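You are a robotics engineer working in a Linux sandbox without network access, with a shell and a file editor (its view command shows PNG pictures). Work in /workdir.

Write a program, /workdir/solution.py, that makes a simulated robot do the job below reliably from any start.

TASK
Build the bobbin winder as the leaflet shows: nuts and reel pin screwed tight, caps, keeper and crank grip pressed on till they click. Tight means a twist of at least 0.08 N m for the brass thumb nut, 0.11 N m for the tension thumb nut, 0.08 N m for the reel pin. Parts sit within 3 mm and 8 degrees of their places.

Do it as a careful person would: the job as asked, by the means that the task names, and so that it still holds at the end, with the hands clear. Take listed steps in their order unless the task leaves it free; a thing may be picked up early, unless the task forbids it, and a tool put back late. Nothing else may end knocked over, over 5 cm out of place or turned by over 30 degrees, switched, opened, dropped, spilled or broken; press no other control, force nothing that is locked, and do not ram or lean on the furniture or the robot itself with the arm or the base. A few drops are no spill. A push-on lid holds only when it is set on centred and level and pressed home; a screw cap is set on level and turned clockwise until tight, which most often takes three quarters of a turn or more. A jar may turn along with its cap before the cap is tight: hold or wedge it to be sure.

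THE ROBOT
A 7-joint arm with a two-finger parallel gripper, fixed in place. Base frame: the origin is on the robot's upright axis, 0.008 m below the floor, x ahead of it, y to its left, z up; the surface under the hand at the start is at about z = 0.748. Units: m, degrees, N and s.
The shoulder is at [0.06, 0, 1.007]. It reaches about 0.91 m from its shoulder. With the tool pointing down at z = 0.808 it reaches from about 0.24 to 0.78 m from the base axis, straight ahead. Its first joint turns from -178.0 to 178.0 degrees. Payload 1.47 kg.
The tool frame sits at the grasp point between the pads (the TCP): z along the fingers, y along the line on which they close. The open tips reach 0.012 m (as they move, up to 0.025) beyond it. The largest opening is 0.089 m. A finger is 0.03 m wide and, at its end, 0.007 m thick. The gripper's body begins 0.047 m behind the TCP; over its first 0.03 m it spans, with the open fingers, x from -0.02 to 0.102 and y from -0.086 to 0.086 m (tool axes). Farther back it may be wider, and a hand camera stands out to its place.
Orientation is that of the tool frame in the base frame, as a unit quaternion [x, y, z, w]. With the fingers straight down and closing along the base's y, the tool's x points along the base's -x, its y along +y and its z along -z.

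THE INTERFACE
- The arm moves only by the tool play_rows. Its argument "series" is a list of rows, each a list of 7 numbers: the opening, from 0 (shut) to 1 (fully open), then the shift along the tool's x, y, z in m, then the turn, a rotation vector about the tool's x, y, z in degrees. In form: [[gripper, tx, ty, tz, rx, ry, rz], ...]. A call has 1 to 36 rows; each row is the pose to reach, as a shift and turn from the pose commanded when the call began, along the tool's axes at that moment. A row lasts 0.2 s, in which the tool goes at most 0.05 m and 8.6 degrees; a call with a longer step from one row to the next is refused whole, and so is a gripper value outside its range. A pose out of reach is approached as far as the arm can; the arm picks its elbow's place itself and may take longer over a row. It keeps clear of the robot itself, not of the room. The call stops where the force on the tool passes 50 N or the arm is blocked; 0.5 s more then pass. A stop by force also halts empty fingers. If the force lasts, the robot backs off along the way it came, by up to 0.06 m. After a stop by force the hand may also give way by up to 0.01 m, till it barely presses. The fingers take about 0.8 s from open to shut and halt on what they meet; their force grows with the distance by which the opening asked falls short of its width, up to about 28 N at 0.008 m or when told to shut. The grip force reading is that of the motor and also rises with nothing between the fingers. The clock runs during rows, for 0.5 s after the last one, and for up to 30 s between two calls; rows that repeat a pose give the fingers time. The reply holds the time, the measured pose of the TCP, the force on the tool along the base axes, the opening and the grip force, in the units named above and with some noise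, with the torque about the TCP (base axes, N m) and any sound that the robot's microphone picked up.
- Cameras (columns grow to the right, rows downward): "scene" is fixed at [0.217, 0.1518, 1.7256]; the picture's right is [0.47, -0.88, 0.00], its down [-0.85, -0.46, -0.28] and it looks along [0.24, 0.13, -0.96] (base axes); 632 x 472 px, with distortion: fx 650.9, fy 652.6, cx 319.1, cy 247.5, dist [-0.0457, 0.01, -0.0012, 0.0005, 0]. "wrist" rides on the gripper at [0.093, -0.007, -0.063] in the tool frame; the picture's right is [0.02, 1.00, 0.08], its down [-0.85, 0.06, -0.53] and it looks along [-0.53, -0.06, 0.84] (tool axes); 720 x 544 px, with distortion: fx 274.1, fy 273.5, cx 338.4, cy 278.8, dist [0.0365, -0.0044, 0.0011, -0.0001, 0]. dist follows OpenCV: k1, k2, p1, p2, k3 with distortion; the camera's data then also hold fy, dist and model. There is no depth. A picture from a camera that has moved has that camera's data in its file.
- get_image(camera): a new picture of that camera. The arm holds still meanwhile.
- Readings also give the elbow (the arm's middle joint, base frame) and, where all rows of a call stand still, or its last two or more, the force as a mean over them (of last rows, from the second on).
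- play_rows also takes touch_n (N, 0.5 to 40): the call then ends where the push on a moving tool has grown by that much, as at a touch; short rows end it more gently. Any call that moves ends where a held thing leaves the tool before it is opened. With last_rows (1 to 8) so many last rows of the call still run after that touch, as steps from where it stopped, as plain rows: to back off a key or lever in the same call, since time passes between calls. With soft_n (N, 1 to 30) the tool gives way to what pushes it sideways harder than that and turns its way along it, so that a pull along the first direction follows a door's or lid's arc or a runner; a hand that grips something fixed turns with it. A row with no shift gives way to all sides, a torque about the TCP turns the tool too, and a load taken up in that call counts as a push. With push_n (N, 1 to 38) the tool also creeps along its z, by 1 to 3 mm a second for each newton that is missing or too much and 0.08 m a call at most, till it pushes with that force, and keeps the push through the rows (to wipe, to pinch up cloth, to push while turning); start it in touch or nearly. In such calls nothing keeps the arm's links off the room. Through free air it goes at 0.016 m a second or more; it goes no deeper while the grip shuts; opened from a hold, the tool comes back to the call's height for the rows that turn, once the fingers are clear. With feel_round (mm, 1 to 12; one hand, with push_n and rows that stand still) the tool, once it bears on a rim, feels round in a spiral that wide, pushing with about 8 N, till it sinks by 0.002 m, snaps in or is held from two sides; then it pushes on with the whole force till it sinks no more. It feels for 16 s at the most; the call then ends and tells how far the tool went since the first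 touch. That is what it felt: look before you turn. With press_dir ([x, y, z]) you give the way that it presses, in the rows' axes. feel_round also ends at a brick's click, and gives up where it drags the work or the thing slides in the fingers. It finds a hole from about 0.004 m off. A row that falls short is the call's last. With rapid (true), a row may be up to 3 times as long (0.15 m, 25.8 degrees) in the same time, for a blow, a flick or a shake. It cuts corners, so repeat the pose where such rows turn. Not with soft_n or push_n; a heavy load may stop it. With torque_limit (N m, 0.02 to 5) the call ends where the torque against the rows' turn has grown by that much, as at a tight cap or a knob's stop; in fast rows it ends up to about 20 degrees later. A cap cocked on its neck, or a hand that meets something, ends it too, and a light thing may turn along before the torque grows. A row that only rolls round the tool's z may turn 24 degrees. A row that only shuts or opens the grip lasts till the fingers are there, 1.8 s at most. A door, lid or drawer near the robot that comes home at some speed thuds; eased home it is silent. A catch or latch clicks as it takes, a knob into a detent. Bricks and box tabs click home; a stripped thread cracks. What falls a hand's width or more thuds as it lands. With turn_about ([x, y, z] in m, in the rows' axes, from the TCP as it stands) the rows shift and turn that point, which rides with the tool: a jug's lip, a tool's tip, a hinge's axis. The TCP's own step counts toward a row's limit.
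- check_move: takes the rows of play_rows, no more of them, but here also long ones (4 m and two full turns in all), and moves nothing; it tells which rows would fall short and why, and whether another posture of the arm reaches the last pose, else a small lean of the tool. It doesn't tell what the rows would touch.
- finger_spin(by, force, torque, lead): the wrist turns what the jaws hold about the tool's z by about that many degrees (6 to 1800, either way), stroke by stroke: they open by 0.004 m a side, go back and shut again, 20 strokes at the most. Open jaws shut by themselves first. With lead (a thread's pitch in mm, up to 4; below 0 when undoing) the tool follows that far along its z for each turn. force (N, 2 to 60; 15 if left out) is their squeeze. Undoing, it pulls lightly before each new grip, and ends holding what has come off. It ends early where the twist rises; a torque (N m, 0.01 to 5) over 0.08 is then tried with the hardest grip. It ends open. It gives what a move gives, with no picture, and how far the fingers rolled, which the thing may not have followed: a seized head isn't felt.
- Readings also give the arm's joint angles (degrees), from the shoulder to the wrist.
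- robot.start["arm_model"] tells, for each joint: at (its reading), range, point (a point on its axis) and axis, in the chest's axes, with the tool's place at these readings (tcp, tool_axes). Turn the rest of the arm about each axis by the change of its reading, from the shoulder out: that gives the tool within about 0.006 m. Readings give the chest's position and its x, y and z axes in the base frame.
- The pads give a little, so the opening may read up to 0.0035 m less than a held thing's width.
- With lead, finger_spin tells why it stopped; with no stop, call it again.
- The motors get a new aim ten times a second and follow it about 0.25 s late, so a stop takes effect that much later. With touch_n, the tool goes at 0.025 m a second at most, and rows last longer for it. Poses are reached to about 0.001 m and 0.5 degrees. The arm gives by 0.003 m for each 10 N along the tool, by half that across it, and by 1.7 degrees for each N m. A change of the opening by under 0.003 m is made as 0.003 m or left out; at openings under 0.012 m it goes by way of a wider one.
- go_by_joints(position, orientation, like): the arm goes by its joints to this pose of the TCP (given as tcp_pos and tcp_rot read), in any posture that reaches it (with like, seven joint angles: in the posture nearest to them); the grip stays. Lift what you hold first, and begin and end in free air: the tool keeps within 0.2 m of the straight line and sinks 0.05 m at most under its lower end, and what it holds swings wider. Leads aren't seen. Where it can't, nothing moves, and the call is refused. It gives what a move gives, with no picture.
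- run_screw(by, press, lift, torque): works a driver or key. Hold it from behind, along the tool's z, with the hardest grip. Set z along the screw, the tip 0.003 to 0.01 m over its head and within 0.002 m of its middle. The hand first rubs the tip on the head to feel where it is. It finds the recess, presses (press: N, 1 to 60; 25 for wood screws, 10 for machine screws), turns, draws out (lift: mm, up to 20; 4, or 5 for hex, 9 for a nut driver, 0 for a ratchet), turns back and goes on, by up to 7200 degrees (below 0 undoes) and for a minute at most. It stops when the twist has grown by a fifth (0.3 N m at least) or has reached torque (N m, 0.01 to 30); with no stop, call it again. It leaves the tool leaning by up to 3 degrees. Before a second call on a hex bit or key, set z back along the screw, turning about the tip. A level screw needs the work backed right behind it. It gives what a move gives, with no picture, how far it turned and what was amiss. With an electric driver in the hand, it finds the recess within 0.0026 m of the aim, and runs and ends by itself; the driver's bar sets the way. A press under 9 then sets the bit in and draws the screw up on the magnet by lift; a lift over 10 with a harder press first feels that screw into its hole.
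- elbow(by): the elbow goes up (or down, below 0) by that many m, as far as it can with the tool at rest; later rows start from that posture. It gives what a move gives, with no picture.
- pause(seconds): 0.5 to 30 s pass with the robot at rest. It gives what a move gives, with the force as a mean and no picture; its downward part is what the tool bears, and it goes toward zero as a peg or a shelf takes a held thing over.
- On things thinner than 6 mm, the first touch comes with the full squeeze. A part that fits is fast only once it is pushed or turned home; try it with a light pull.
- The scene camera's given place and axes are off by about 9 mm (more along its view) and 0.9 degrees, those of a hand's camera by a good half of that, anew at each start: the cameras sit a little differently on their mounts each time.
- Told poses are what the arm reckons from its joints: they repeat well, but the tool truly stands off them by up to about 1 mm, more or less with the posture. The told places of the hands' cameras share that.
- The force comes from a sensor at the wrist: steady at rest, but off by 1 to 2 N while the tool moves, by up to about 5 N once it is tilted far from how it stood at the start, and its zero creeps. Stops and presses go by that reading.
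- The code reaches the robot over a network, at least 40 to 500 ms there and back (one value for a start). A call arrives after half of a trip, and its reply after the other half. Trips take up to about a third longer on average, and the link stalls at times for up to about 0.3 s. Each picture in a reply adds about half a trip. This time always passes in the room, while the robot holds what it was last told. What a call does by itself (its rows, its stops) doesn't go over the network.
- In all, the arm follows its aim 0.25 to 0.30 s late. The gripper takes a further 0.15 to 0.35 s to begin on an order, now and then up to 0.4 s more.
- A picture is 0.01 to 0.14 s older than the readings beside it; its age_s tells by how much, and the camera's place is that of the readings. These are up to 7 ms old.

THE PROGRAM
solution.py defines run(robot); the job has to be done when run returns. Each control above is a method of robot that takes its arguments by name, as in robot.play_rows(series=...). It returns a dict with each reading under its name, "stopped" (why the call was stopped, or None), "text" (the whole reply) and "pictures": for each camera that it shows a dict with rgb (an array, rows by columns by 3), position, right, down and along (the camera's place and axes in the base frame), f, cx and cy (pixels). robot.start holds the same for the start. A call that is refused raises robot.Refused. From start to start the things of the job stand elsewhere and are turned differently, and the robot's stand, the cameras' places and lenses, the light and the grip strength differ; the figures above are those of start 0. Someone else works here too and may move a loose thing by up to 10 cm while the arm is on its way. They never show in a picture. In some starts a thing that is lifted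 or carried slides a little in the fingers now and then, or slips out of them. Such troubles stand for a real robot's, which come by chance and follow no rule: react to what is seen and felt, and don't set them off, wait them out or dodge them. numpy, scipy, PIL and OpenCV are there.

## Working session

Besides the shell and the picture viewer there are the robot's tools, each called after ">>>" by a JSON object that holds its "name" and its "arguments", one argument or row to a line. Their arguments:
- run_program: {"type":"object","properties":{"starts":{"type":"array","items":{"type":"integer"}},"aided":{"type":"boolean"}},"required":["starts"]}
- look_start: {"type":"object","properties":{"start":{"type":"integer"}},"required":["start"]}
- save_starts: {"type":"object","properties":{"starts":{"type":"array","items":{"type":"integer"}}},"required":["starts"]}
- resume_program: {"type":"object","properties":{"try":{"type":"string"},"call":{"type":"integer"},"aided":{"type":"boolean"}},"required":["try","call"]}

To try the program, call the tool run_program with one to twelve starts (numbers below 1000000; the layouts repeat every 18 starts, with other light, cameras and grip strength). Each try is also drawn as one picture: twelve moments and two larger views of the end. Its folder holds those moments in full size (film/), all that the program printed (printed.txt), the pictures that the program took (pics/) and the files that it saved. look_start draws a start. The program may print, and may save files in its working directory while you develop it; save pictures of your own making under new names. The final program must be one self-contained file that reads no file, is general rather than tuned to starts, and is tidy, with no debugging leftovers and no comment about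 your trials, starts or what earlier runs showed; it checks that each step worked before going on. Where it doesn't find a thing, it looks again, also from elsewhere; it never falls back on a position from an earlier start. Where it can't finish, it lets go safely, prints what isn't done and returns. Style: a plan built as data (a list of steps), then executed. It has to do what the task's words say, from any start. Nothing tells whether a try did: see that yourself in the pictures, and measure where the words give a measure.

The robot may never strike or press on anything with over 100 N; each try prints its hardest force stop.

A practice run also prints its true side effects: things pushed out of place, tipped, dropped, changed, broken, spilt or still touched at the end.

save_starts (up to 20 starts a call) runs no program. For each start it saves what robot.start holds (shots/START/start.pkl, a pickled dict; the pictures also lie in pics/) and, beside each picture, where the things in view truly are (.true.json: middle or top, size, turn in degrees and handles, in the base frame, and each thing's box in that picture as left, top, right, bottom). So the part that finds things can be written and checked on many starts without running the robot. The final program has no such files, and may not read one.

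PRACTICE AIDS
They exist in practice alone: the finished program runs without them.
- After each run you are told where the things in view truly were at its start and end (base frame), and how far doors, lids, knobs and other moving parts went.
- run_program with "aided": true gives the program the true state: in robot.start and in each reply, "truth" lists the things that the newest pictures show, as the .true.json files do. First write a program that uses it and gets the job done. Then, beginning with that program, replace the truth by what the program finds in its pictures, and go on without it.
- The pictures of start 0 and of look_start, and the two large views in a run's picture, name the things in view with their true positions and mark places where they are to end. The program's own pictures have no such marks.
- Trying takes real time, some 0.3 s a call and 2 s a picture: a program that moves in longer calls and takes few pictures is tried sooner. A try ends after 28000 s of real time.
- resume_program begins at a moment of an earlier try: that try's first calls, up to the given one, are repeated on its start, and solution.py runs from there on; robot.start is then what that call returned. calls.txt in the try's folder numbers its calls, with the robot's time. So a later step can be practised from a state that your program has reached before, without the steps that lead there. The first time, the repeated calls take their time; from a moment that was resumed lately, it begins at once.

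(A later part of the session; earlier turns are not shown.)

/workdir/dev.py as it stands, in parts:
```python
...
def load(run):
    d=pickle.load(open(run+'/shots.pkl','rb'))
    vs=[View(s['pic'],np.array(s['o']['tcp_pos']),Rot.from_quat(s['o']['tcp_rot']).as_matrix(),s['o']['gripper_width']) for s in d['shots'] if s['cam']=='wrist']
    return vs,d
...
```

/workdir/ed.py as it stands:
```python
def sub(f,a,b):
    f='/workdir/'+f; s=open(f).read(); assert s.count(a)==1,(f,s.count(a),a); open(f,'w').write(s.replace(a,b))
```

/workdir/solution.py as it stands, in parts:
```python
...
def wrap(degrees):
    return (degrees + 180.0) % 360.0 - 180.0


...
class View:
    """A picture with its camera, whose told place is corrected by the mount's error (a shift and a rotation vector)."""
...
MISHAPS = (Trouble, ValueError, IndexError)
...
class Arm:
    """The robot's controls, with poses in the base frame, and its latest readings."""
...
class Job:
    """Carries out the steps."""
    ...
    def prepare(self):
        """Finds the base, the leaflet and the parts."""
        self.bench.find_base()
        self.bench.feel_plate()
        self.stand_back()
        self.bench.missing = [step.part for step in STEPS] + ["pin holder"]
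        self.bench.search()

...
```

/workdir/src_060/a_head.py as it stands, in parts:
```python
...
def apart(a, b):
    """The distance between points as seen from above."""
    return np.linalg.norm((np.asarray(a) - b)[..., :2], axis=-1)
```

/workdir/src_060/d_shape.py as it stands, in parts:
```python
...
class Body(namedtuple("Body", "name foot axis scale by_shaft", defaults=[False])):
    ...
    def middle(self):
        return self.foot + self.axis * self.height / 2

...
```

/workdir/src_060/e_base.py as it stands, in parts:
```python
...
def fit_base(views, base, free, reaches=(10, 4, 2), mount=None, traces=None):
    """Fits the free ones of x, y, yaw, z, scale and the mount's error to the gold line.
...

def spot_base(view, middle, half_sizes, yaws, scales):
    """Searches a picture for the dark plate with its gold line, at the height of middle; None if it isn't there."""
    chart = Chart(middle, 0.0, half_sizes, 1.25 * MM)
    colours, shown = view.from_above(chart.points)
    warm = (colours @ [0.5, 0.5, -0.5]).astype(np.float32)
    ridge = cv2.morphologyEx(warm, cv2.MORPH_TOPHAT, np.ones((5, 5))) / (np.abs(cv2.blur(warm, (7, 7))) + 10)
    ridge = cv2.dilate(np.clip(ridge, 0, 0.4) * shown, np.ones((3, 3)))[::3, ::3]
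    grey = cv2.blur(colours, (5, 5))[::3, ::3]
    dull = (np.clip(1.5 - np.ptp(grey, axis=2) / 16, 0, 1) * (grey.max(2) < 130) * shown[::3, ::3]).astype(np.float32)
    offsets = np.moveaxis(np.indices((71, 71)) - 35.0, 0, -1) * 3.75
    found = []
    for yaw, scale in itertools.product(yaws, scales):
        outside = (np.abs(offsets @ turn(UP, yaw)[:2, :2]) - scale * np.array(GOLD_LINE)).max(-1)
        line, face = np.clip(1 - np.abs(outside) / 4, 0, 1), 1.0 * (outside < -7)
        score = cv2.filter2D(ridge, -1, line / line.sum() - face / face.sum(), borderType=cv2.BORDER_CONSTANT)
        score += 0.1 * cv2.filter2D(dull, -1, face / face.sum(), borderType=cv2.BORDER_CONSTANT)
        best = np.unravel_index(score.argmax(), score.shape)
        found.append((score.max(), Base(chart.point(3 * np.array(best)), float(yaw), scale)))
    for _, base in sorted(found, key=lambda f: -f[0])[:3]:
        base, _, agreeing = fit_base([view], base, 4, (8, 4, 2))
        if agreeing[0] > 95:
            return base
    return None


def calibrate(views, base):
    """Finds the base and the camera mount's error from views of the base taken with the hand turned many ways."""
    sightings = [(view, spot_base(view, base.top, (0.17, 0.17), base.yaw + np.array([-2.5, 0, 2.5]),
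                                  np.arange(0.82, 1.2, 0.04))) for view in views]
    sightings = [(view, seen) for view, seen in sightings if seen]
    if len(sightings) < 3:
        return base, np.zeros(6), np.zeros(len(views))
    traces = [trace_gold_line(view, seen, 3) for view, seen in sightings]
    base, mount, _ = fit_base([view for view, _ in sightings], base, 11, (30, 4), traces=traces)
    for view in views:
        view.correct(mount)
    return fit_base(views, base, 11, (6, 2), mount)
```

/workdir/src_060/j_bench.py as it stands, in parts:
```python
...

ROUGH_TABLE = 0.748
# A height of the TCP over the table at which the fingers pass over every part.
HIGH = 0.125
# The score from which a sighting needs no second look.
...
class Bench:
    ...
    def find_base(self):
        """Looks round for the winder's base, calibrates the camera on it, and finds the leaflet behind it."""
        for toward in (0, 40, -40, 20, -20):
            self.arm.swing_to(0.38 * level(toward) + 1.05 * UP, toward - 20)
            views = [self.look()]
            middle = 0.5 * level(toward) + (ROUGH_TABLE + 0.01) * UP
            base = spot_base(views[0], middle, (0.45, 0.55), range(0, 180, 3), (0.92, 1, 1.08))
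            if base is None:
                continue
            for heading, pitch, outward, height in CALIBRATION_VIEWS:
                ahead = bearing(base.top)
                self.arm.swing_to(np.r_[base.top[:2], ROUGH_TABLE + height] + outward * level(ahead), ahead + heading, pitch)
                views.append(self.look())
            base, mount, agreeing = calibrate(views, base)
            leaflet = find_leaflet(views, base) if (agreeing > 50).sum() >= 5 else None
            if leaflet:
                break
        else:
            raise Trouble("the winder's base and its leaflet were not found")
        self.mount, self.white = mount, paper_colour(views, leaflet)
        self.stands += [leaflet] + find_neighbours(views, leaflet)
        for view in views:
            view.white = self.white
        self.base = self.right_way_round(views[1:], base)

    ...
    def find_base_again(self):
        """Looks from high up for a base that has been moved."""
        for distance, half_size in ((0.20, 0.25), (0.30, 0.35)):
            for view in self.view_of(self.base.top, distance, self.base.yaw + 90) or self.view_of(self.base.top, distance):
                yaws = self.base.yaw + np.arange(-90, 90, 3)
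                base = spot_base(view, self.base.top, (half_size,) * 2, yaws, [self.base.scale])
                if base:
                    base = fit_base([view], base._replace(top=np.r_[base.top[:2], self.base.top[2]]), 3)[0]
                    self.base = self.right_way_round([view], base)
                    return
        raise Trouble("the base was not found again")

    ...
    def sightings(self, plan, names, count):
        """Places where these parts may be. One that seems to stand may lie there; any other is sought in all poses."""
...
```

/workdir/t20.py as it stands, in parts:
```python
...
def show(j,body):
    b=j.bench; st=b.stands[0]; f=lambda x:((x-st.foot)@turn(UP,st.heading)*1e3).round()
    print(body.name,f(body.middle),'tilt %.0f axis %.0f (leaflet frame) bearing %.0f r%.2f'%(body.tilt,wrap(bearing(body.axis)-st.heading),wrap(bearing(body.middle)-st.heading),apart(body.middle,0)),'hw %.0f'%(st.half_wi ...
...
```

View /workdir/v/a.png

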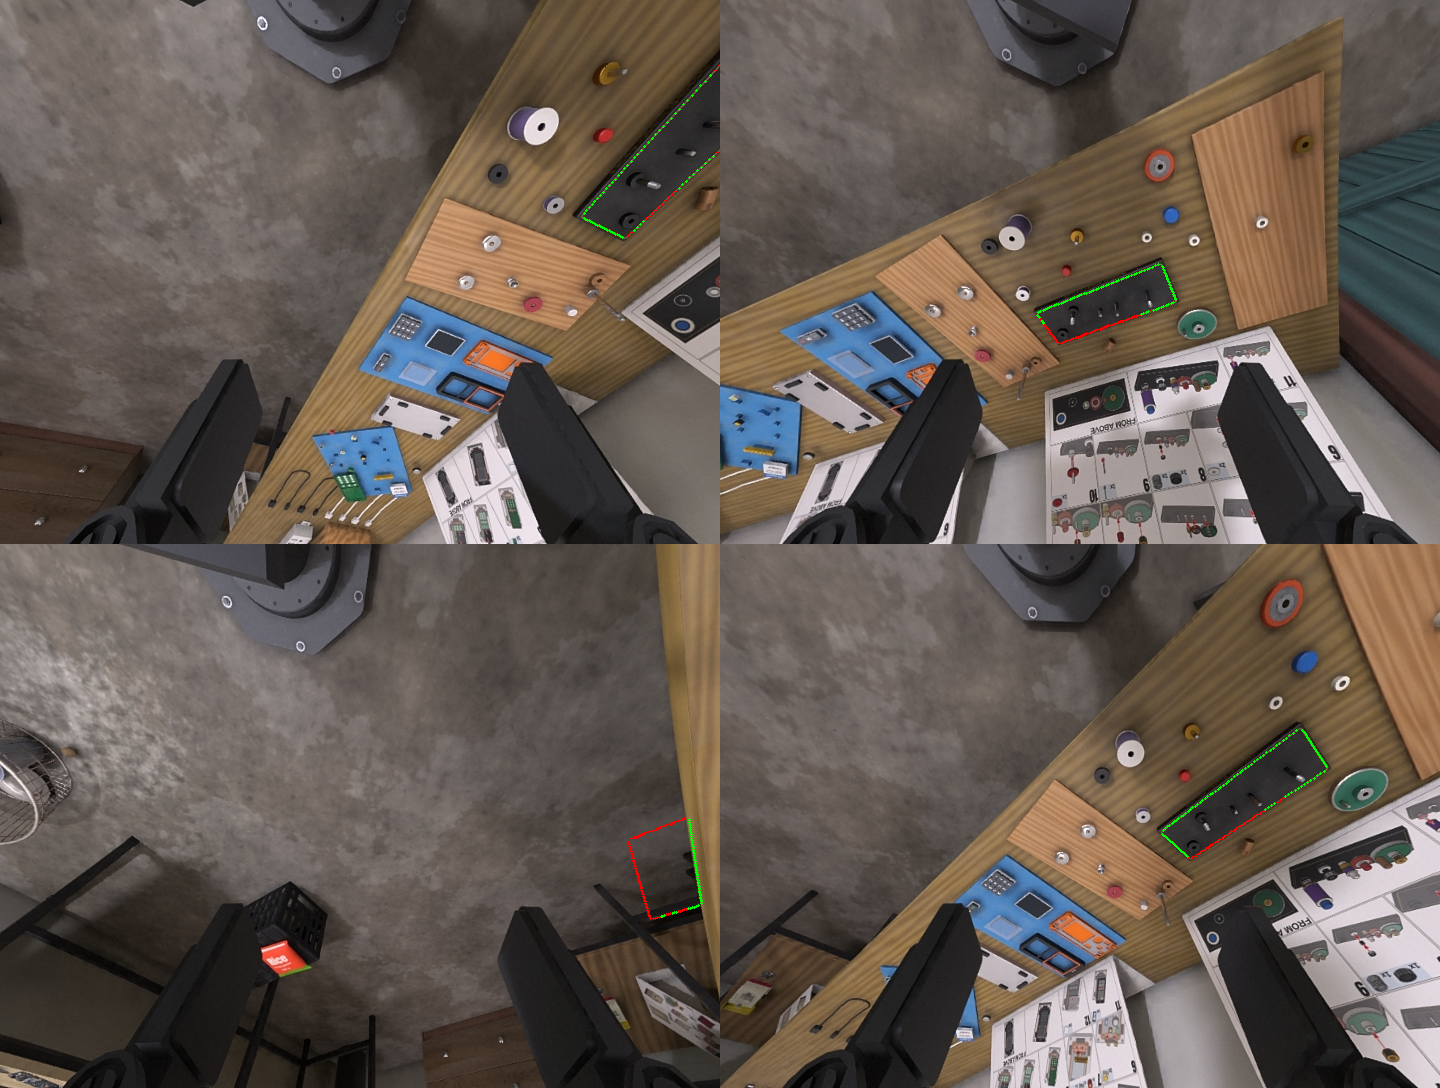

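```bash
cd /workdir && cp -r src src_066 && python3 - <<'E'
from ed import sub
sub('src/e_base.py','''def spot_base(view, middle, half_sizes, yaws, scales):
    """Searches a picture for the dark plate with its gold line, at the height of middle; None if it isn't there."""''','''def spot_base(view, middle, half_sizes, yaws, scales, least=95):
    """Searches a picture for the dark plate at the height of middle; None unless over least points of its gold line show."""''')
sub('src/e_base.py','if agreeing[0] > 95:','if agreeing[0] > least:')
sub('src/e_base.py','fit_base([view for view, _ in sightings], base, 11,','fit_base([view for view, _ in sightings], sightings[0][1], 11,')
sub('src/j_bench.py','''        """Looks round for the winder's base, calibrates the camera on it, and finds the leaflet behind it."""
        for toward in (0, 40, -40, 20, -20):''','''        """Looks round for the winder's base, calibrates the camera on it, and finds the leaflet behind it.

        From afar the gold line may blend into the table, so each round asks for less of it; the close views decide."""
        for least, toward in itertools.product((95, 70, 50), (0, 40, -40, 20, -20)):''')
sub('src/j_bench.py','''(0.92, 1, 1.08))
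            if base is None:''','''(0.92, 1, 1.08), least)
            if base is None or apart(base.top, 0) > WORKING_REACH:''')
sub('src/j_bench.py','calibrate(views, base)','calibrate(views, base._replace(top=np.r_[base.top[:2], middle[2]]))')
sub('src/j_bench.py','''ROUGH_TABLE = 0.748
''','''ROUGH_TABLE = 0.748
WORKING_REACH = 0.75
''')
sub('src/j_bench.py','for distance, half_size in ((0.20, 0.25), (0.30, 0.35)):','for distance, half_size, least in ((0.20, 0.25, 95), (0.30, 0.35, 70)):')
sub('src/j_bench.py','yaws, [self.base.scale])','yaws, [self.base.scale], least)')
E
awk 'length>128' src/*.py; cat src/l_job.py
```

```text
# ---- Carrying out the steps ----

# How far a thread leads in one turn, in mm.
LEAD = 0.9
# How often a step is tried.
TRIES = 10
# Where the reel is tried in turn, round the spot at which its pin is thought to be.
PROBES = sorted(lattice(range(-3, 4), range(-3, 4), [0]), key=np.linalg.norm)


class Job:
    """Carries out the steps."""

    def __init__(self, robot):
        self.arm = Arm(robot)
        self.bench = Bench(self.arm)
        self.hold = None  # The part between the fingers, in the tool's frame.
        self.crank = 0.0  # The crank's heading on the base.
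        self.base_moved = False
        self.setbacks = 0  # How often the present step has failed.
        self.sought = None  # The loose part that the hand is going for.
        self.last_seen = None  # Where to look first if the step's part is lost.
        self.near_post = False  # Whether the step's part may be on its post already.
        self.doubted = False  # Whether the last look before a grasp missed the part.
        self.used = []  # The tool's axes in the grasps that this step has used.
        self.remedies = 0  # How often parts have been taken off to be fitted anew.
        self.flaws = set()  # What could not be set right.

    def prepare(self):
        """Finds the base, the leaflet and the parts."""
        self.bench.find_base()
        self.bench.feel_plate()
        self.stand_back()
        self.bench.missing = [step.part for step in STEPS] + ["pin holder"]
        self.bench.search()

    def local(self, step, height):
        """A point on the axis of the step's post, in nominal mm on the base."""
        if step.post == "crank pin":
            return POSTS["wheel post"] + CRANK_THROW * level(self.crank) + height * UP
        return POSTS[step.post] + height * UP

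    def target(self, step, height=None):
        """The step's part on its post, at that height or on its seat."""
        base = self.bench.base
        return Body(step.part, base.place(self.local(step, step.seat if height is None else height)), UP, base.scale)

    def travel(self, space, pose):
        """Goes to a pose, low over the table if a part is held and over everything if not."""
        self.arm.lift_elbow()
        if self.hold:
            self.arm.follow(space.route(pose, 0.0, room_for(self.hold)))
        else:
            self.arm.follow(space.route(pose, space.table + HIGH * (apart(pose[0], self.arm.tcp) > 0.03)))

    def unwind(self):
        """Sets the arm right, by its joints, if it has wound itself up."""
        arm, space = self.arm, self.bench.space()
        if arm.wound:
            poses = between(arm.pose, (np.r_[arm.tcp[:2], space.table + 0.25], arm.tool), 0.012)
            room = space.clearance(*map(np.array, zip(*poses)), finger_boxes(arm.width))
            arm.play(leading(poses, room > min(room[0], 0.02) - MM))
            for q in space.way_to_unwind():
                arm.take_posture(q)

    def go_up(self):
        """Lifts the empty hand over all the parts."""
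        self.arm.rise(self.bench.base.table + HIGH)
        self.unwind()

    def reach(self, pose, opening):
        """Sets the empty fingers to an opening, high above everything, and goes to a pose."""
        self.go_up()
        self.arm.grip(opening)
        self.travel(self.bench.space(), pose)

    def stand_back(self):
        """Lifts the empty hand clear of everything and opens it, so that the camera sees between the fingers."""
        arm, space = self.arm, self.bench.space()
        self.go_up()
        inward, heading = (self.bench.base.top - arm.tcp) * [1, 1, 0], heading_and_pitch(arm.tool)[0]
        poses = [arm.pose] + [(np.r_[(arm.tcp + share * inward)[:2], space.table + HIGH], facing(heading + swing))
                              for share in (0.25, 0.5, 0.75, 1) for swing in (0, 40, -40, 90, -90)]
        first = space.allows(poses, finger_boxes(FULL_WIDTH), 0.008).argmax()
        if first:
            self.travel(space, poses[first])
        arm.grip(FULL_WIDTH)

    def locate(self, name):
        """The handiest loose part of that name. A lost one is sought where it was last seen, then all over the table."""
        bench = self.bench
        for near, afresh in [(self.last_seen, False)] * (self.last_seen is not None) + [(None, False), (None, True)]:
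            if any(body.name == name for body in bench.loose) and (name not in bench.missing or near is None):
                break
            self.stand_back()
            bench.search(near, afresh)
        self.last_seen = None
        bodies = [body for body in bench.loose if body.name == name]
        if not bodies:
            bench.in_vain, self.near_post = [], bool(self.used)
            raise Trouble(f"the {name} was not found")
        self.sought = min(bodies, key=lambda body: body.tilt + apart(body.foot, bench.base.top))
        self.last_seen = self.sought.middle
        return self.sought

    def grips(self, body):
        return abs(self.arm.width - grip_width(body) + 0.5 * MM) < 2.5 * MM

    def seize(self, body, p, R):
        """Slides the fingers round a part till they are in that pose, and shuts them on it."""
        arm = self.arm
        arm.creep(p - 0.010 * R[:, 2], R, step=0.003)
        if arm.stopped or not arm.creep(p, R) and np.linalg.norm(p - arm.tcp) > 1.5 * MM:
            raise Trouble(f"the fingers met something on their way to the {body.name}")
        hold, opening = squared(body.within(*arm.pose)), arm.opening
        if body.hull()[:, 2].max() < self.bench.ground(body.middle) + 0.005:
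            arm.creep(p - 0.003 * UP, R, 2, MM)  # Round a flat part the finger tips have to touch down.
        arm.grip(0)
        if not self.grips(body):
            arm.grip(opening)
            raise Trouble(f"the fingers did not close on the {body.name}")
        self.hold = hold

    def shift_on_table(self, body):
        """How far a part stands from where it was thought to. One that doesn't show in the hand's shade is sought once more."""
        view = self.bench.look()
        view.shade = 0.7
        score, seen = slide([view], body, NUDGES)
        shift = fit_body([view], seen, np.eye(3)[:2] * MM).foot - body.foot
        self.doubted = score < 0.1 and not self.doubted
        if self.doubted:
            raise Trouble(f"the {body.name} is no longer where it was")
        return shift * ramp(np.linalg.norm(shift), -0.5 * MM, 1.5 * MM) * (score > 0.1)

    def ways_to_take(self, body, tilt=0):
        """Grasps of a part, the best first, but those like one that has been used already last."""
        ways = itertools.islice(grasps(self.bench.space(body), body, tilt), 60)
        if not self.used:
            return ways
        return sorted(ways, key=lambda grasp: sum(np.linalg.norm(grasp.pose[1] - R) < 0.5 for R in self.used))

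    def take(self, body, grasp):
        """Looks at the part once more, and picks it up."""
        arm, bench = self.arm, self.bench
        self.used.append(grasp.pose[1])
        self.reach(hover(grasp), grip_width(body) + grasp.slack)
        bench.lose(body)
        shift = self.shift_on_table(body)
        self.seize(body.posed(body.middle + shift), grasp.pose[0] + shift, grasp.pose[1])
        self.near_post, self.sought, bench.in_vain = False, None, []
        if body.name in HOLDERS and not self.setbacks:
            bench.pedestals.append(Body("pin holder", np.r_[body.foot[:2], bench.ground(body.foot) + MM], UP, body.scale))
        arm.rise(arm.tcp[2] + LIFT)
        self.check_hold()

    def check_hold(self):
        if not self.grips(self.hold):
            raise Trouble(f"the {self.hold.name} slipped from the fingers")

    def resting_place(self, hold, tilt, near, ignored=None):
        """A pose in which to set a held part down with that tilt, and how it will then lie; None if there is none."""
        space, fingers = self.bench.space(ignored), fingers_round(hold)
        exact, pitch = pitch_for(hold, tilt), best_pitch(hold, tilt)
        if not can_rest(hold, tilt):
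            return None
        pale = hold.name == "crank grip" and not tilt
        for spot in self.bench.free_spots(near, hold.height / 2 if tilt else hold.radius, pale):
            poses = []
            for heading in range(0, 360, 20):
                R = facing(heading, pitch)
                turned = hold.moved(0, R)
                poses.append((spot - np.r_[turned.middle[:2], turned.hull()[:, 2].min()], R))
            fine = space.allows(poses, fingers, 0.005) & space.allows([(p + LIFT * UP, R) for p, R in poses], fingers)
            poses = list(itertools.compress(poses, fine))
            while poses:
                pose = space.pick_of(poses, fingers)
                if self.hold and not space.route((pose[0] + LIFT * UP, pose[1]), 0.0, room_for(hold)):
                    break
                axis = UP if tilt == 0 else facing(heading_and_pitch(pose[1])[0], exact) @ hold.axis
                body = hold.posed(spot + (hold.height / 2 if tilt == 0 else hold.radius) * UP, axis)
                if tilt == 0 or next(grasps(space, body), None):
                    return pose, body
                poses = [other for other in poses if other is not pose]
        return None

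    def set_down(self, pose, body):
        """Lowers the held part in that pose till it touches, and lets go."""
        arm, (p, R) = self.arm, pose
        self.travel(self.bench.space(), (p + LIFT * UP, R))
        arm.creep(p - LIFT * UP, R, 3)
        arm.grip(grip_width(body) + SLACK)
        self.hold, self.last_seen = None, body.middle
        arm.rise(arm.tcp[2] + body.height + 0.015)

    def rearrange(self, body):
        """Sets a part that can't go straight to its post down upright in the open, or at least lying handily."""
        for tilt in (0, 90) if body.tilt > 45 else (0,):
            tried = []
            for grasp in self.ways_to_take(body, tilt):
                if all(np.linalg.norm(grasp.hold.at(-15) - hold.at(-15)) > 2 * MM for hold in tried):
                    tried.append(grasp.hold)
                    rest = self.resting_place(grasp.hold, tilt, body.middle, body)
                    if rest:
                        self.take(body, grasp)
                        return self.set_down(*rest)
        self.drag(body)

    def drag(self, body):
        """Draws a part that the fingers can't get round toward the open, with their shut tips on its top."""
        arm, poses = self.arm, way_to_drag(self.bench.space(body), body)
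        if not poses:
            raise Trouble(f"the hand can't get at the {body.name}")
        p, R = poses[0]
        self.reach((p + 0.015 * UP, R), 0)
        if arm.creep(p - 0.004 * UP, R, 2.5, MM):
            raise Trouble(f"the {body.name} is no longer where it was")
        arm.bear_down([(arm.tcp + further - p, R) for further, _ in poses], 3)
        self.bench.lose(body)

    def pose_on_post(self, step, hold, heading=None):
        """The pose in which the held part is on its seat; None if the hand can't be there."""
        space, foot, fingers = self.bench.space(), self.target(step).foot, fingers_round(hold, 0.007)
        along = self.bench.base.yaw + self.crank * (step.post == "crank pin")
        headings = along + np.arange(0, 360, 10) if heading is None else [heading]
        poses = [(foot - R @ hold.foot, R) for R in (facing(way, pitch_for(hold)) for way in headings)]
        above = (step.entry - step.seat + 16) * MM * UP
        fine = space.allows(poses, fingers, 0.0) & space.allows([(p + above, R) for p, R in poses], fingers)
        costs = np.abs(np.sin(np.radians(np.subtract(headings, along))))
        if step.finish == "screw":
            costs = -np.cumprod([np.roll(fine, k) for k in range(16)], 0).sum(0) / 8
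        return space.pick_of(list(itertools.compress(poses, fine)), fingers, costs[fine], 0.0) if fine.any() else None

    def fetch(self, step):
        """Gets the step's part into the hand so that it can go on its post; gives the hand's heading there, if that matters."""
        bench = self.bench
        for _ in range(5):
            body = self.locate(step.part)
            if body.tilt == 0:
                wheel = step.part == "hand wheel"
                swing = bench.base.yaw - bench.crank_heading(self.views_of_wheel(body), body) if wheel else None
                for grasp in self.ways_to_take(body):
                    heading = heading_and_pitch(grasp.pose[1])[0] + swing if wheel else None
                    if self.pose_on_post(step, grasp.hold, heading):
                        self.take(body, grasp)
                        return heading
            self.rearrange(body)
        raise Trouble(f"the {step.part} could not be stood up")

    def views_of_wheel(self, wheel):
        return self.bench.views_round(wheel.at(15), 0.12, self.bench.stands[0].heading + np.array([-70, 70]))

    def views_of_post(self, step):
        """Views of the step's place from both sides of the base."""
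        bench = self.bench
        self.stand_back()
        for _ in range(2):
            views = bench.views_round(self.target(step).middle, 0.12, bench.base.yaw + np.array([-90, 90]))
            if bench.follow_base(views):
                return views
            bench.find_base_again()
        raise Trouble("the base can't be made out")

    def note_crank(self, views, name="crank pin"):
        """Sees which way the crank points."""
        bench = self.bench
        others = [body for body in bench.assembly() if body.name != "crank pin"]
        wheel = next(self.target(step) for step in STEPS if step.part == "hand wheel")
        self.crank = wrap(bench.crank_heading([view.past(others) for view in views], wheel, name) - bench.base.yaw)
        pin = POSTS["wheel post"] + CRANK_THROW * level(self.crank) + 17.7 * UP
        bench.built = [entry for entry in bench.built if entry[0] != "crank pin"] + [("crank pin", pin)]

    def set_crank(self, step):
        """Turns the crank by its grip till it points at the idler, as on the leaflet."""
        for tries_left in (3, 2, 1, 0):
            self.note_crank(self.views_of_post(step), step.part)
            if abs(self.crank) < (3 if tries_left else 7):
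                return
            if tries_left and self.take_on_post(step, 0):
                axis, (p, R) = self.bench.base.place(POSTS["wheel post"]), self.arm.pose
                swings = [turn(UP, angle) for angle in np.linspace(0, -self.crank, int(abs(self.crank) / 5) + 2)[1:]]
                self.arm.play([(axis + swing @ (p - axis), swing @ R) for swing in swings], touch_n=6)
                self.let_go_on_post(step)
        self.flaws.add("the crank does not point at the idler")

    def above_seat(self, step):
        """How far the held part is above its seat, in nominal mm."""
        return (self.hold.moved(*self.arm.pose).foot - self.target(step).foot)[2] / (MM * self.hold.scale)

    def note_slide(self, view):
        """Sees whether the held part has slid down between the fingers, and how far."""
< truncated lines 293-326 >
...) > (3.5 + self.setbacks / 3) * MM:
                raise Trouble(f"the {step.part} slid off its post")
            goal = np.r_[arm.tcp[:2], goal[2]]
        if self.above_seat(step) > threaded:
            raise Trouble(f"the {step.part} did not go onto its post")

    def run_down(self, step):
        """Probes for the pin with the held reel. Once that runs free, it goes down in one stroke, not to rattle the pin."""
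        arm = self.arm
        R = facing(heading_and_pitch(arm.tool)[0], pitch_for(self.hold))
        heights = step.entry + 4, step.entry - 5.5, step.seat + 8
        for shift in PROBES:
            over, started, down = (self.target(step, height).foot - R @ self.hold.foot + shift for height in heights)
            arm.creep(over, R)
            self.check_hold()
            rest = arm.force
            if arm.creep(started, R) and arm.tcp[2] < started[2] + 1.2 * MM and np.linalg.norm(arm.force - rest) < 2.2:
                if not arm.move(down, R, 0.05):
                    raise Trouble(f"the {step.part} caught on its pin")
                return
            arm.move(over, R)
        raise Trouble(f"the {step.part} did not go onto its pin")

    def let_go_on_post(self, step):
        """Opens the fingers a little and lifts them off the post."""
        target = self.target(step)
        if self.hold:
            self.arm.move(self.arm.tcp + 1.5 * MM * UP)
        self.arm.grip(grip_width(target) + 0.007)
        self.hold, self.last_seen = None, target.foot
        top = max(self.target(step, step.entry).foot[2], target.foot[2] + target.height + 0.004)
        self.arm.rise(top + tip_reach(self.arm.width) + 0.014)

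    def press(self, step):
        """Presses a cap with the shut finger tips till it clicks."""
        arm, target, space = self.arm, self.target(step), self.bench.space()
        home = target.foot + (target.height + tip_reach(0)) * UP
        pose = space.pick_of([(home, facing(heading)) for heading in range(0, 360, 10)], finger_boxes(0))
        if not pose:
            raise Trouble(f"the hand can't get onto the {step.part}")
        arm.grip(0)
        self.travel(space, (home + 0.016 * UP, pose[1]))
        arm.creep(home - 0.003 * UP, pose[1], 4)
        rest = arm.force
        for _ in range(20):
            push, off = arm.force - rest, arm.tcp - home
            if arm.clicks and push[2] > 12 or np.linalg.norm(push) > 42 or off[2] < -0.004:
                break
            centring, deeper = (0.2 * MM * push - off) * [1, 1, 0], 0.004 if push[2] < 25 else 0.002
            if not arm.move(arm.tcp + centring - deeper * UP, step=0.002):
                break
        arm.rise(home[2] + 0.018)
        arm.grip(grip_width(target) + SLACK)
        if not arm.clicks:
            raise Trouble(f"the {step.part} did not click")

    def turned(self, step, angles):
        """The hand's poses as it turns clockwise about the step's post and follows the thread down."""
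        axis, (p, R) = self.target(step).foot, self.arm.pose
        if apart(p, axis) < 2 * MM:
            axis = p
        return [(axis + turn(UP, -angle) @ (p - axis) - LEAD * MM * angle / 360 * UP, turn(UP, -angle) @ R) for angle in angles]

    def stroke_on(self, part, depth):
        """The heading from which fingers that cover this much (mm) of a part can turn it furthest: its length and pose."""
        centre = part.at(part.band[2] - depth) + tip_reach(grip_width(part)) * UP
        headings = heading_and_pitch(self.arm.tool)[0] + np.arange(185, -186, -5)
        fine = self.bench.space().allows([(centre, facing(way)) for way in headings], fingers_round(part, 0.005), 0.0015)
        runs = np.cumprod([np.r_[fine[k:], np.zeros(k)] for k in range(34)], 0).sum(0)
        first = np.argmax(runs - np.abs(np.arange(len(runs)) - 4) / 100)
        return 5.0 * (runs[first] - 1), (centre, facing(headings[first]))

    def start_thread(self, step):
        """Turns the held part onto its thread under a light push, till it resists a pull."""
        arm, fingers = self.arm, fingers_round(self.hold, 0.005)
        for _ in range(3):
            poses = self.turned(step, np.arange(0, 121 if abs(pitch_for(self.hold)) < 5 else 46, 5))
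            poses = leading(poses, self.bench.space().allows(poses, fingers, 0.0)) or poses[:1]
            pull = arm.bear_down(poses, 5, 5, torque_limit=0.12)
            self.check_hold()
            if pull > 1.5:
                return arm.move(arm.tcp - GIVE * pull * UP)
            arm.follow([(p + 0.004 * UP, R) for p, R in poses[::-1]])
            self.lower(step)
            arm.feel_round(4)
        raise Trouble(f"the {step.part} did not take on its thread")

    def twist(self, step, stroke):
        """Grips the part and turns it by up to that stroke; gives how far it went, and its twist if that is safely tight."""
        arm = self.arm
        rest, zero, before = arm.force, arm.torque[2], heading_and_pitch(arm.tool)[0]
        arm.grip(0)
        if not self.grips(self.target(step)):
            raise Trouble(f"the {step.part} was lost while it was turned")
        centring = 0.2 * MM * (arm.force - rest) * [1, 1, 0] * (apart(arm.force, rest) > 2)
        angles = np.linspace(0, stroke, int(stroke / 8) + 2)[1:]
        arm.play([(p + centring, R) for p, R in self.turned(step, angles)], torque_limit=0.08)
        done, firm = wrap(before - heading_and_pitch(arm.tool)[0] - 90) + 90, 0
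        easy = 0 if arm.stopped or arm.torque[2] - zero > 0.04 else 3
        while easy < (12 if firm else 3):
            twist = arm.torque[2] - zero
            easy, firm = (0 if twist > 0.04 else easy + 1), firm + (twist > 1.4 * step.twist)
            if twist > 1.9 * step.twist or firm > 7 and twist > 1.4 * step.twist:
                return done, twist
            if done > stroke - 2:
                break
            arm.play(self.turned(step, (1.5, 3)))
            done += 3
        return done, None

    def screw(self, step):
        """Turns a part down its thread, stroke by stroke, till it is tight; gives the degrees that took."""
        self.start_thread(step)
        rise, total, unloaded = np.clip(self.above_seat(step), 0, 5.7), 0.0, []
        _, low, high = BANDS[step.part]
        self.hold = None
        while total < 4500:
            part = self.target(step, step.seat + rise)
            self.arm.grip(grip_width(part) + 0.005)
            unloaded.append(self.arm.force[2])
            stroke, pose = max((self.stroke_on(part, depth) for depth in (high - low, 4.5)), key=lambda option: option[0])
            if stroke < 20:
                raise Trouble(f"there is no room to turn the {step.part}")
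            self.roll_to(pose, part)
            too_low = self.arm.force[2] > min(unloaded) + 3
            done, tight = self.twist(step, stroke)
            rise, total = max(rise - LEAD * done / 360, 0) + 1.5 * too_low, total + max(done, 20)
            if tight:
                print(f"{step.part}: tight at {tight:.2f} N m")
                return total
        raise Trouble(f"the {step.part} did not get tight")

    def roll_to(self, pose, part):
        """Rolls the open fingers round a part to a pose, rising over whatever is in the way."""
        arm, space, (p, R) = self.arm, self.bench.space(), pose
        arm.lift_elbow()
        rolls = space.postures(np.array([p, arm.tcp]), np.array([R, arm.tool]))[0][:, 6]
        swings = [turn(UP, angle) @ R for angle in np.linspace(rolls[0] - rolls[1], 0, 24)]
        for rise in np.arange(0, 0.03, 0.003) + max(arm.tcp[2] - p[2] - MM, 0):
            path = [(p + rise * UP, S) for S in swings]
            if abs(heading_and_pitch(arm.tool)[1]) < 5 and space.allows(path, fingers_round(part, 0.005), 0.0008)[1:].all():
                return arm.follow([path[0], path[12], path[-1], pose])
        self.travel(self.bench.space(added=[part]), pose)

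    def height_on_post(self, step, views, least=0.16):
        """How far (mm) above its seat the pictures show the part; None if they don't show it on its post."""
        part, rises = self.target(step), np.arange(-1, step.entry - step.seat + 1, 0.5)
        others = [body for body in self.bench.assembly() if body.name != part.name or not np.allclose(body.foot, part.foot)]
        views = [view.past(others) for view in views]
        scores = agreement(views, part, lattice([0], [0], rises)) * np.where(rises < 1.6, 1.5, 1.0)
        return rises[scores.argmax()] if scores.max() > least else None

    def remedy(self, step):
        """Looks at the soft part under the step's part; gives the steps that put it back, if it has been thrown off."""
        under, views = STEPS[STEPS.index(step) - 1], self.views_of_post(step)
        part, soft = self.target(step), self.target(under)
        seated, sunk = agreement(views, part, np.array([0 * UP, soft.foot - part.foot]))
        if sunk > seated and self.remedies < 3:
            print(f"{step.part}: the {under.part} is no longer under it")
            self.remedies += 1
            self.bench.unbuild(under.part)
            return [step._replace(finish="off"), under, step]
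        views = [view.past([part]) for view in views]
        askew = [soft.posed(soft.middle + 0.010 * level(angle)) for angle in range(0, 360, 20)]
        if sunk > seated or max(slide(views, body, NUDGES).score for body in askew) > 0.25:
            self.flaws.add(f"the {under.part} is off its seat")
        return []

    def take_off(self, step):
        """One try at taking a part off its post, if it is still there, and at finding it on the table."""
        self.bench.unbuild(step.part)
        self.near_post = self.take_on_post(step, 0)
        self.free_hand(step)
        self.locate(step.part)
        return []

    def take_on_post(self, step, rise):
        """Takes hold of the step's part if it is on its post, about so far above its seat; tells whether it is."""
        arm, part = self.arm, self.target(step, step.seat + (rise if rise and rise > 2 else 0))
        reach = tip_reach(grip_width(part)) + max(part.band[1], 0) * MM
        pose = self.pose_on_post(step, part._replace(foot=reach * UP, axis=-UP))
        if pose:
            self.reach((pose[0] + ((step.entry - step.seat + 16) * MM + part.height) * UP, pose[1]), grip_width(part) + 0.007)
            try:
                self.seize(part, part.foot + reach * UP, pose[1])
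            except Trouble:
                arm.rise(self.bench.base.table + HIGH)
        return self.hold is not None

    def attempt(self, step):
        """One try at a step, from wherever its part now is to the look that shows it on its seat; gives any remedy."""
        arm, bench = self.arm, self.bench
        if self.base_moved:
            self.stand_back()
            bench.find_base_again()
            self.base_moved = False
        retaken = self.near_post and self.take_on_post(step, self.height_on_post(step, self.views_of_post(step)))
        if not retaken:
            if step.post == "crank pin":
                self.note_crank(self.views_of_post(step))
            self.bring(step, self.fetch(step))
            arm.clicks = 0
        self.near_post = True
        if step.part == "thread reel" and not retaken:
            self.run_down(step)
        self.lower(step)
        home = self.screw(step) > 1400 if step.finish == "screw" else self.above_seat(step) < 2 or step.finish == "press"
        self.let_go_on_post(step)
        if step.finish == "press":
            self.press(step)
        if step.post == "crank pin":
            self.set_crank(step)
        views = [bench.look()]
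        rise = self.height_on_post(step, views)
        if not (home and (retaken or rise is not None and rise <= 2)):
            views = self.views_of_post(step)
            rise = self.height_on_post(step, views, 0.16 if home or step.finish == "screw" else 0.28)
            if rise is None or rise > 2:
                raise Trouble(f"the {step.part} is not seen on its seat")
        if step.part in ("hand wheel", "idler wheel"):
            self.note_crank([view.past([self.target(step)]) for view in (self.views_of_post(step) if retaken else views)])
        remedy = self.remedy(step) if step.part == "thread reel" else []
        bench.missing.remove(step.part)
        bench.built.append((step.part, self.local(step, step.seat)))
        return remedy

    def free_hand(self, step):
        """Leaves whatever the hand holds on its post or sets it down, and lifts the hand clear."""
        arm = self.arm
        if self.hold and arm.holds:
            if not self.grips(self.hold):  # It has slid down, and hangs by a thinner piece.
                self.hold = self.hold.moved(0.8 * LIFT * -UP @ arm.tool, np.eye(3))
                arm.rise(arm.tcp[2] + LIFT)
            clear = (step.entry - step.seat + 14 - self.above_seat(step)) * MM * self.near_post
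            if clear <= 0 or arm.creep(arm.tcp + clear * UP, touch=4):
                self.unwind()
                rest = self.resting_place(self.hold, 0, arm.tcp) or self.resting_place(self.hold, 90, arm.tcp)
                self.near_post = False
                if rest:
                    self.set_down(*rest)
                else:
                    arm.creep(np.r_[arm.tcp[:2], self.bench.base.table], touch=3)
        if self.hold:
            self.hold, self.last_seen = None, arm.tcp
        if arm.holds:
            arm.grip(arm.width + 0.007)
        arm.rise(self.bench.base.table + HIGH)

    def do(self, step):
        """Tries a step till it has worked; gives the further steps that it calls for."""
        self.sought, self.last_seen, self.near_post, self.used, self.setbacks = None, None, False, [], 0
        while self.setbacks < TRIES:
            try:
                if self.sought:
                    self.bench.lose(self.sought)
                    self.bench.in_vain.append(self.sought.middle)
                    self.sought = None
                if self.setbacks:
                    self.free_hand(step)
                return self.take_off(step) if step.finish == "off" else self.attempt(step)
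            except MISHAPS as mishap:
                print(f"{step.part}: {mishap}")
                self.setbacks += 1
        raise Trouble(f"the {step.part} could not be fitted")

    def inspect(self):
        """Looks the finished winder over: the top part on every post has to be on its seat still."""
        views = []
        for step in {step.post: step for step in STEPS}.values():
            if not views or self.height_on_post(step, views) is None:
                views = self.views_of_post(step)
                if self.height_on_post(step, views) is None:
                    self.flaws.add(f"the {step.part} is no longer seen on its seat")

    def withdraw(self, step):
        """Lets go safely, and takes the hand clear of the work."""
        if self.bench.base:
            self.free_hand(step)
            self.stand_back()
```

```bash
cd /workdir && f=$(ls shots/*/pics/*wrist.true.json | head -1); python3 -c "
import json;d=json.load(open('$f'));print(type(d), str(d)[:600])"; grep -n "truth" x_*.py runs/005_start*/solution.py | head -5
```

```text
<class 'dict'> {'time_s': 0.0, 'things': [{'name': 'winder base', 'centre': [0.467, 0.29, 0.774], 'size': [0.227, 0.087, 0.053], 'yaw': -34.0, 'tilt': 0, 'foot_top_z': [0.748, 0.8], 'box': [444, 84, 708, 304]}, {'name': 'spacer collar', 'centre': [0.394, 0.24, 0.752], 'size': [0.014, 0.014, 0.008], 'yaw': -127.0, 'tilt': 0, 'foot_top_z': [0.748, 0.756], 'box': [520, 132, 541, 150]}, {'name': 'spacer collar', 'centre': [0.491, 0.424, 0.752], 'size': [0.014, 0.014, 0.008], 'yaw': 7.0, 'tilt': 0, 'foot_top_z': [0.748, 0.756], 'box': [658, 235, 681, 250]}, {'name': 'spacer collar', 'centre': [0.485, 0.377, 0.752
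x_collect.py:7:        for t in o['truth']:
x_collect.py:23:        shots.append(dict(pic=o['pictures'][c],cam=c,truth=o['truth'],o={k:v for k,v in st['o'].items() if k not in('pictures','truth')}))
x_collect.py:38:    pickle.dump(dict(shots=shots,truth=T,H=H),open('shots.pkl','wb'))
x_felt.py:9:        robot.get_image(camera=cam); robot.shots.clear(); T={t['name']:t for t in robot.truth}; f=T.get('felt washer')
x_log.py:6:    def __init__(s,robot): s.r=robot; s.start=robot.start; s.Refused=robot.Refused; s.o=robot.start; s.shots=[]; s.t0=time.time(); s.n=0; s.log=open('log.txt','w'); s.truth=robot.start.get('truth')
```

```bash
cd /workdir && cat > x_prep.py <<'E'


def run(robot):
    T = {}
    def picture(self, mount):
        o = self.robot.get_image(camera="wrist")
        for t in o.get("truth") or []:
            T[(t["name"], round(t["centre"][0], 2), round(t["centre"][1], 2))] = t
        return View(o["pictures"]["wrist"], self.tcp, self.tool, self.width, mount)
    Arm.picture = picture
    job = Job(robot)
    try:
        job.prepare()
    except MISHAPS as m:
        print("FAIL", m)
        return
    b = job.bench
    tb = next(t for t in T.values() if t["name"] == "winder base")
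    print("base", np.round(1e3 * (b.base.top[:2] - tb["centre"][:2]), 1), round(wrap(b.base.yaw - tb["yaw"]), 1),
          round(1e3 * (b.base.table - tb["foot_top_z"][0]), 1), "boards", len(b.boards), "missing", b.missing)
    for body in b.loose:
        d, tilt = min([(apart(t["centre"], body.middle), t["tilt"]) for t in T.values() if t["name"] == body.name], default=(9, 0))
        if body.name != "pin holder" and (d > 0.003 or abs(tilt - body.tilt) > 20):
            print("odd", body.name, round(1e3 * d, 1), tilt, round(body.tilt), np.round(1e3 * body.middle))
E
cat src/*.py x_prep.py > solution.py
```

```text
(no output)
```

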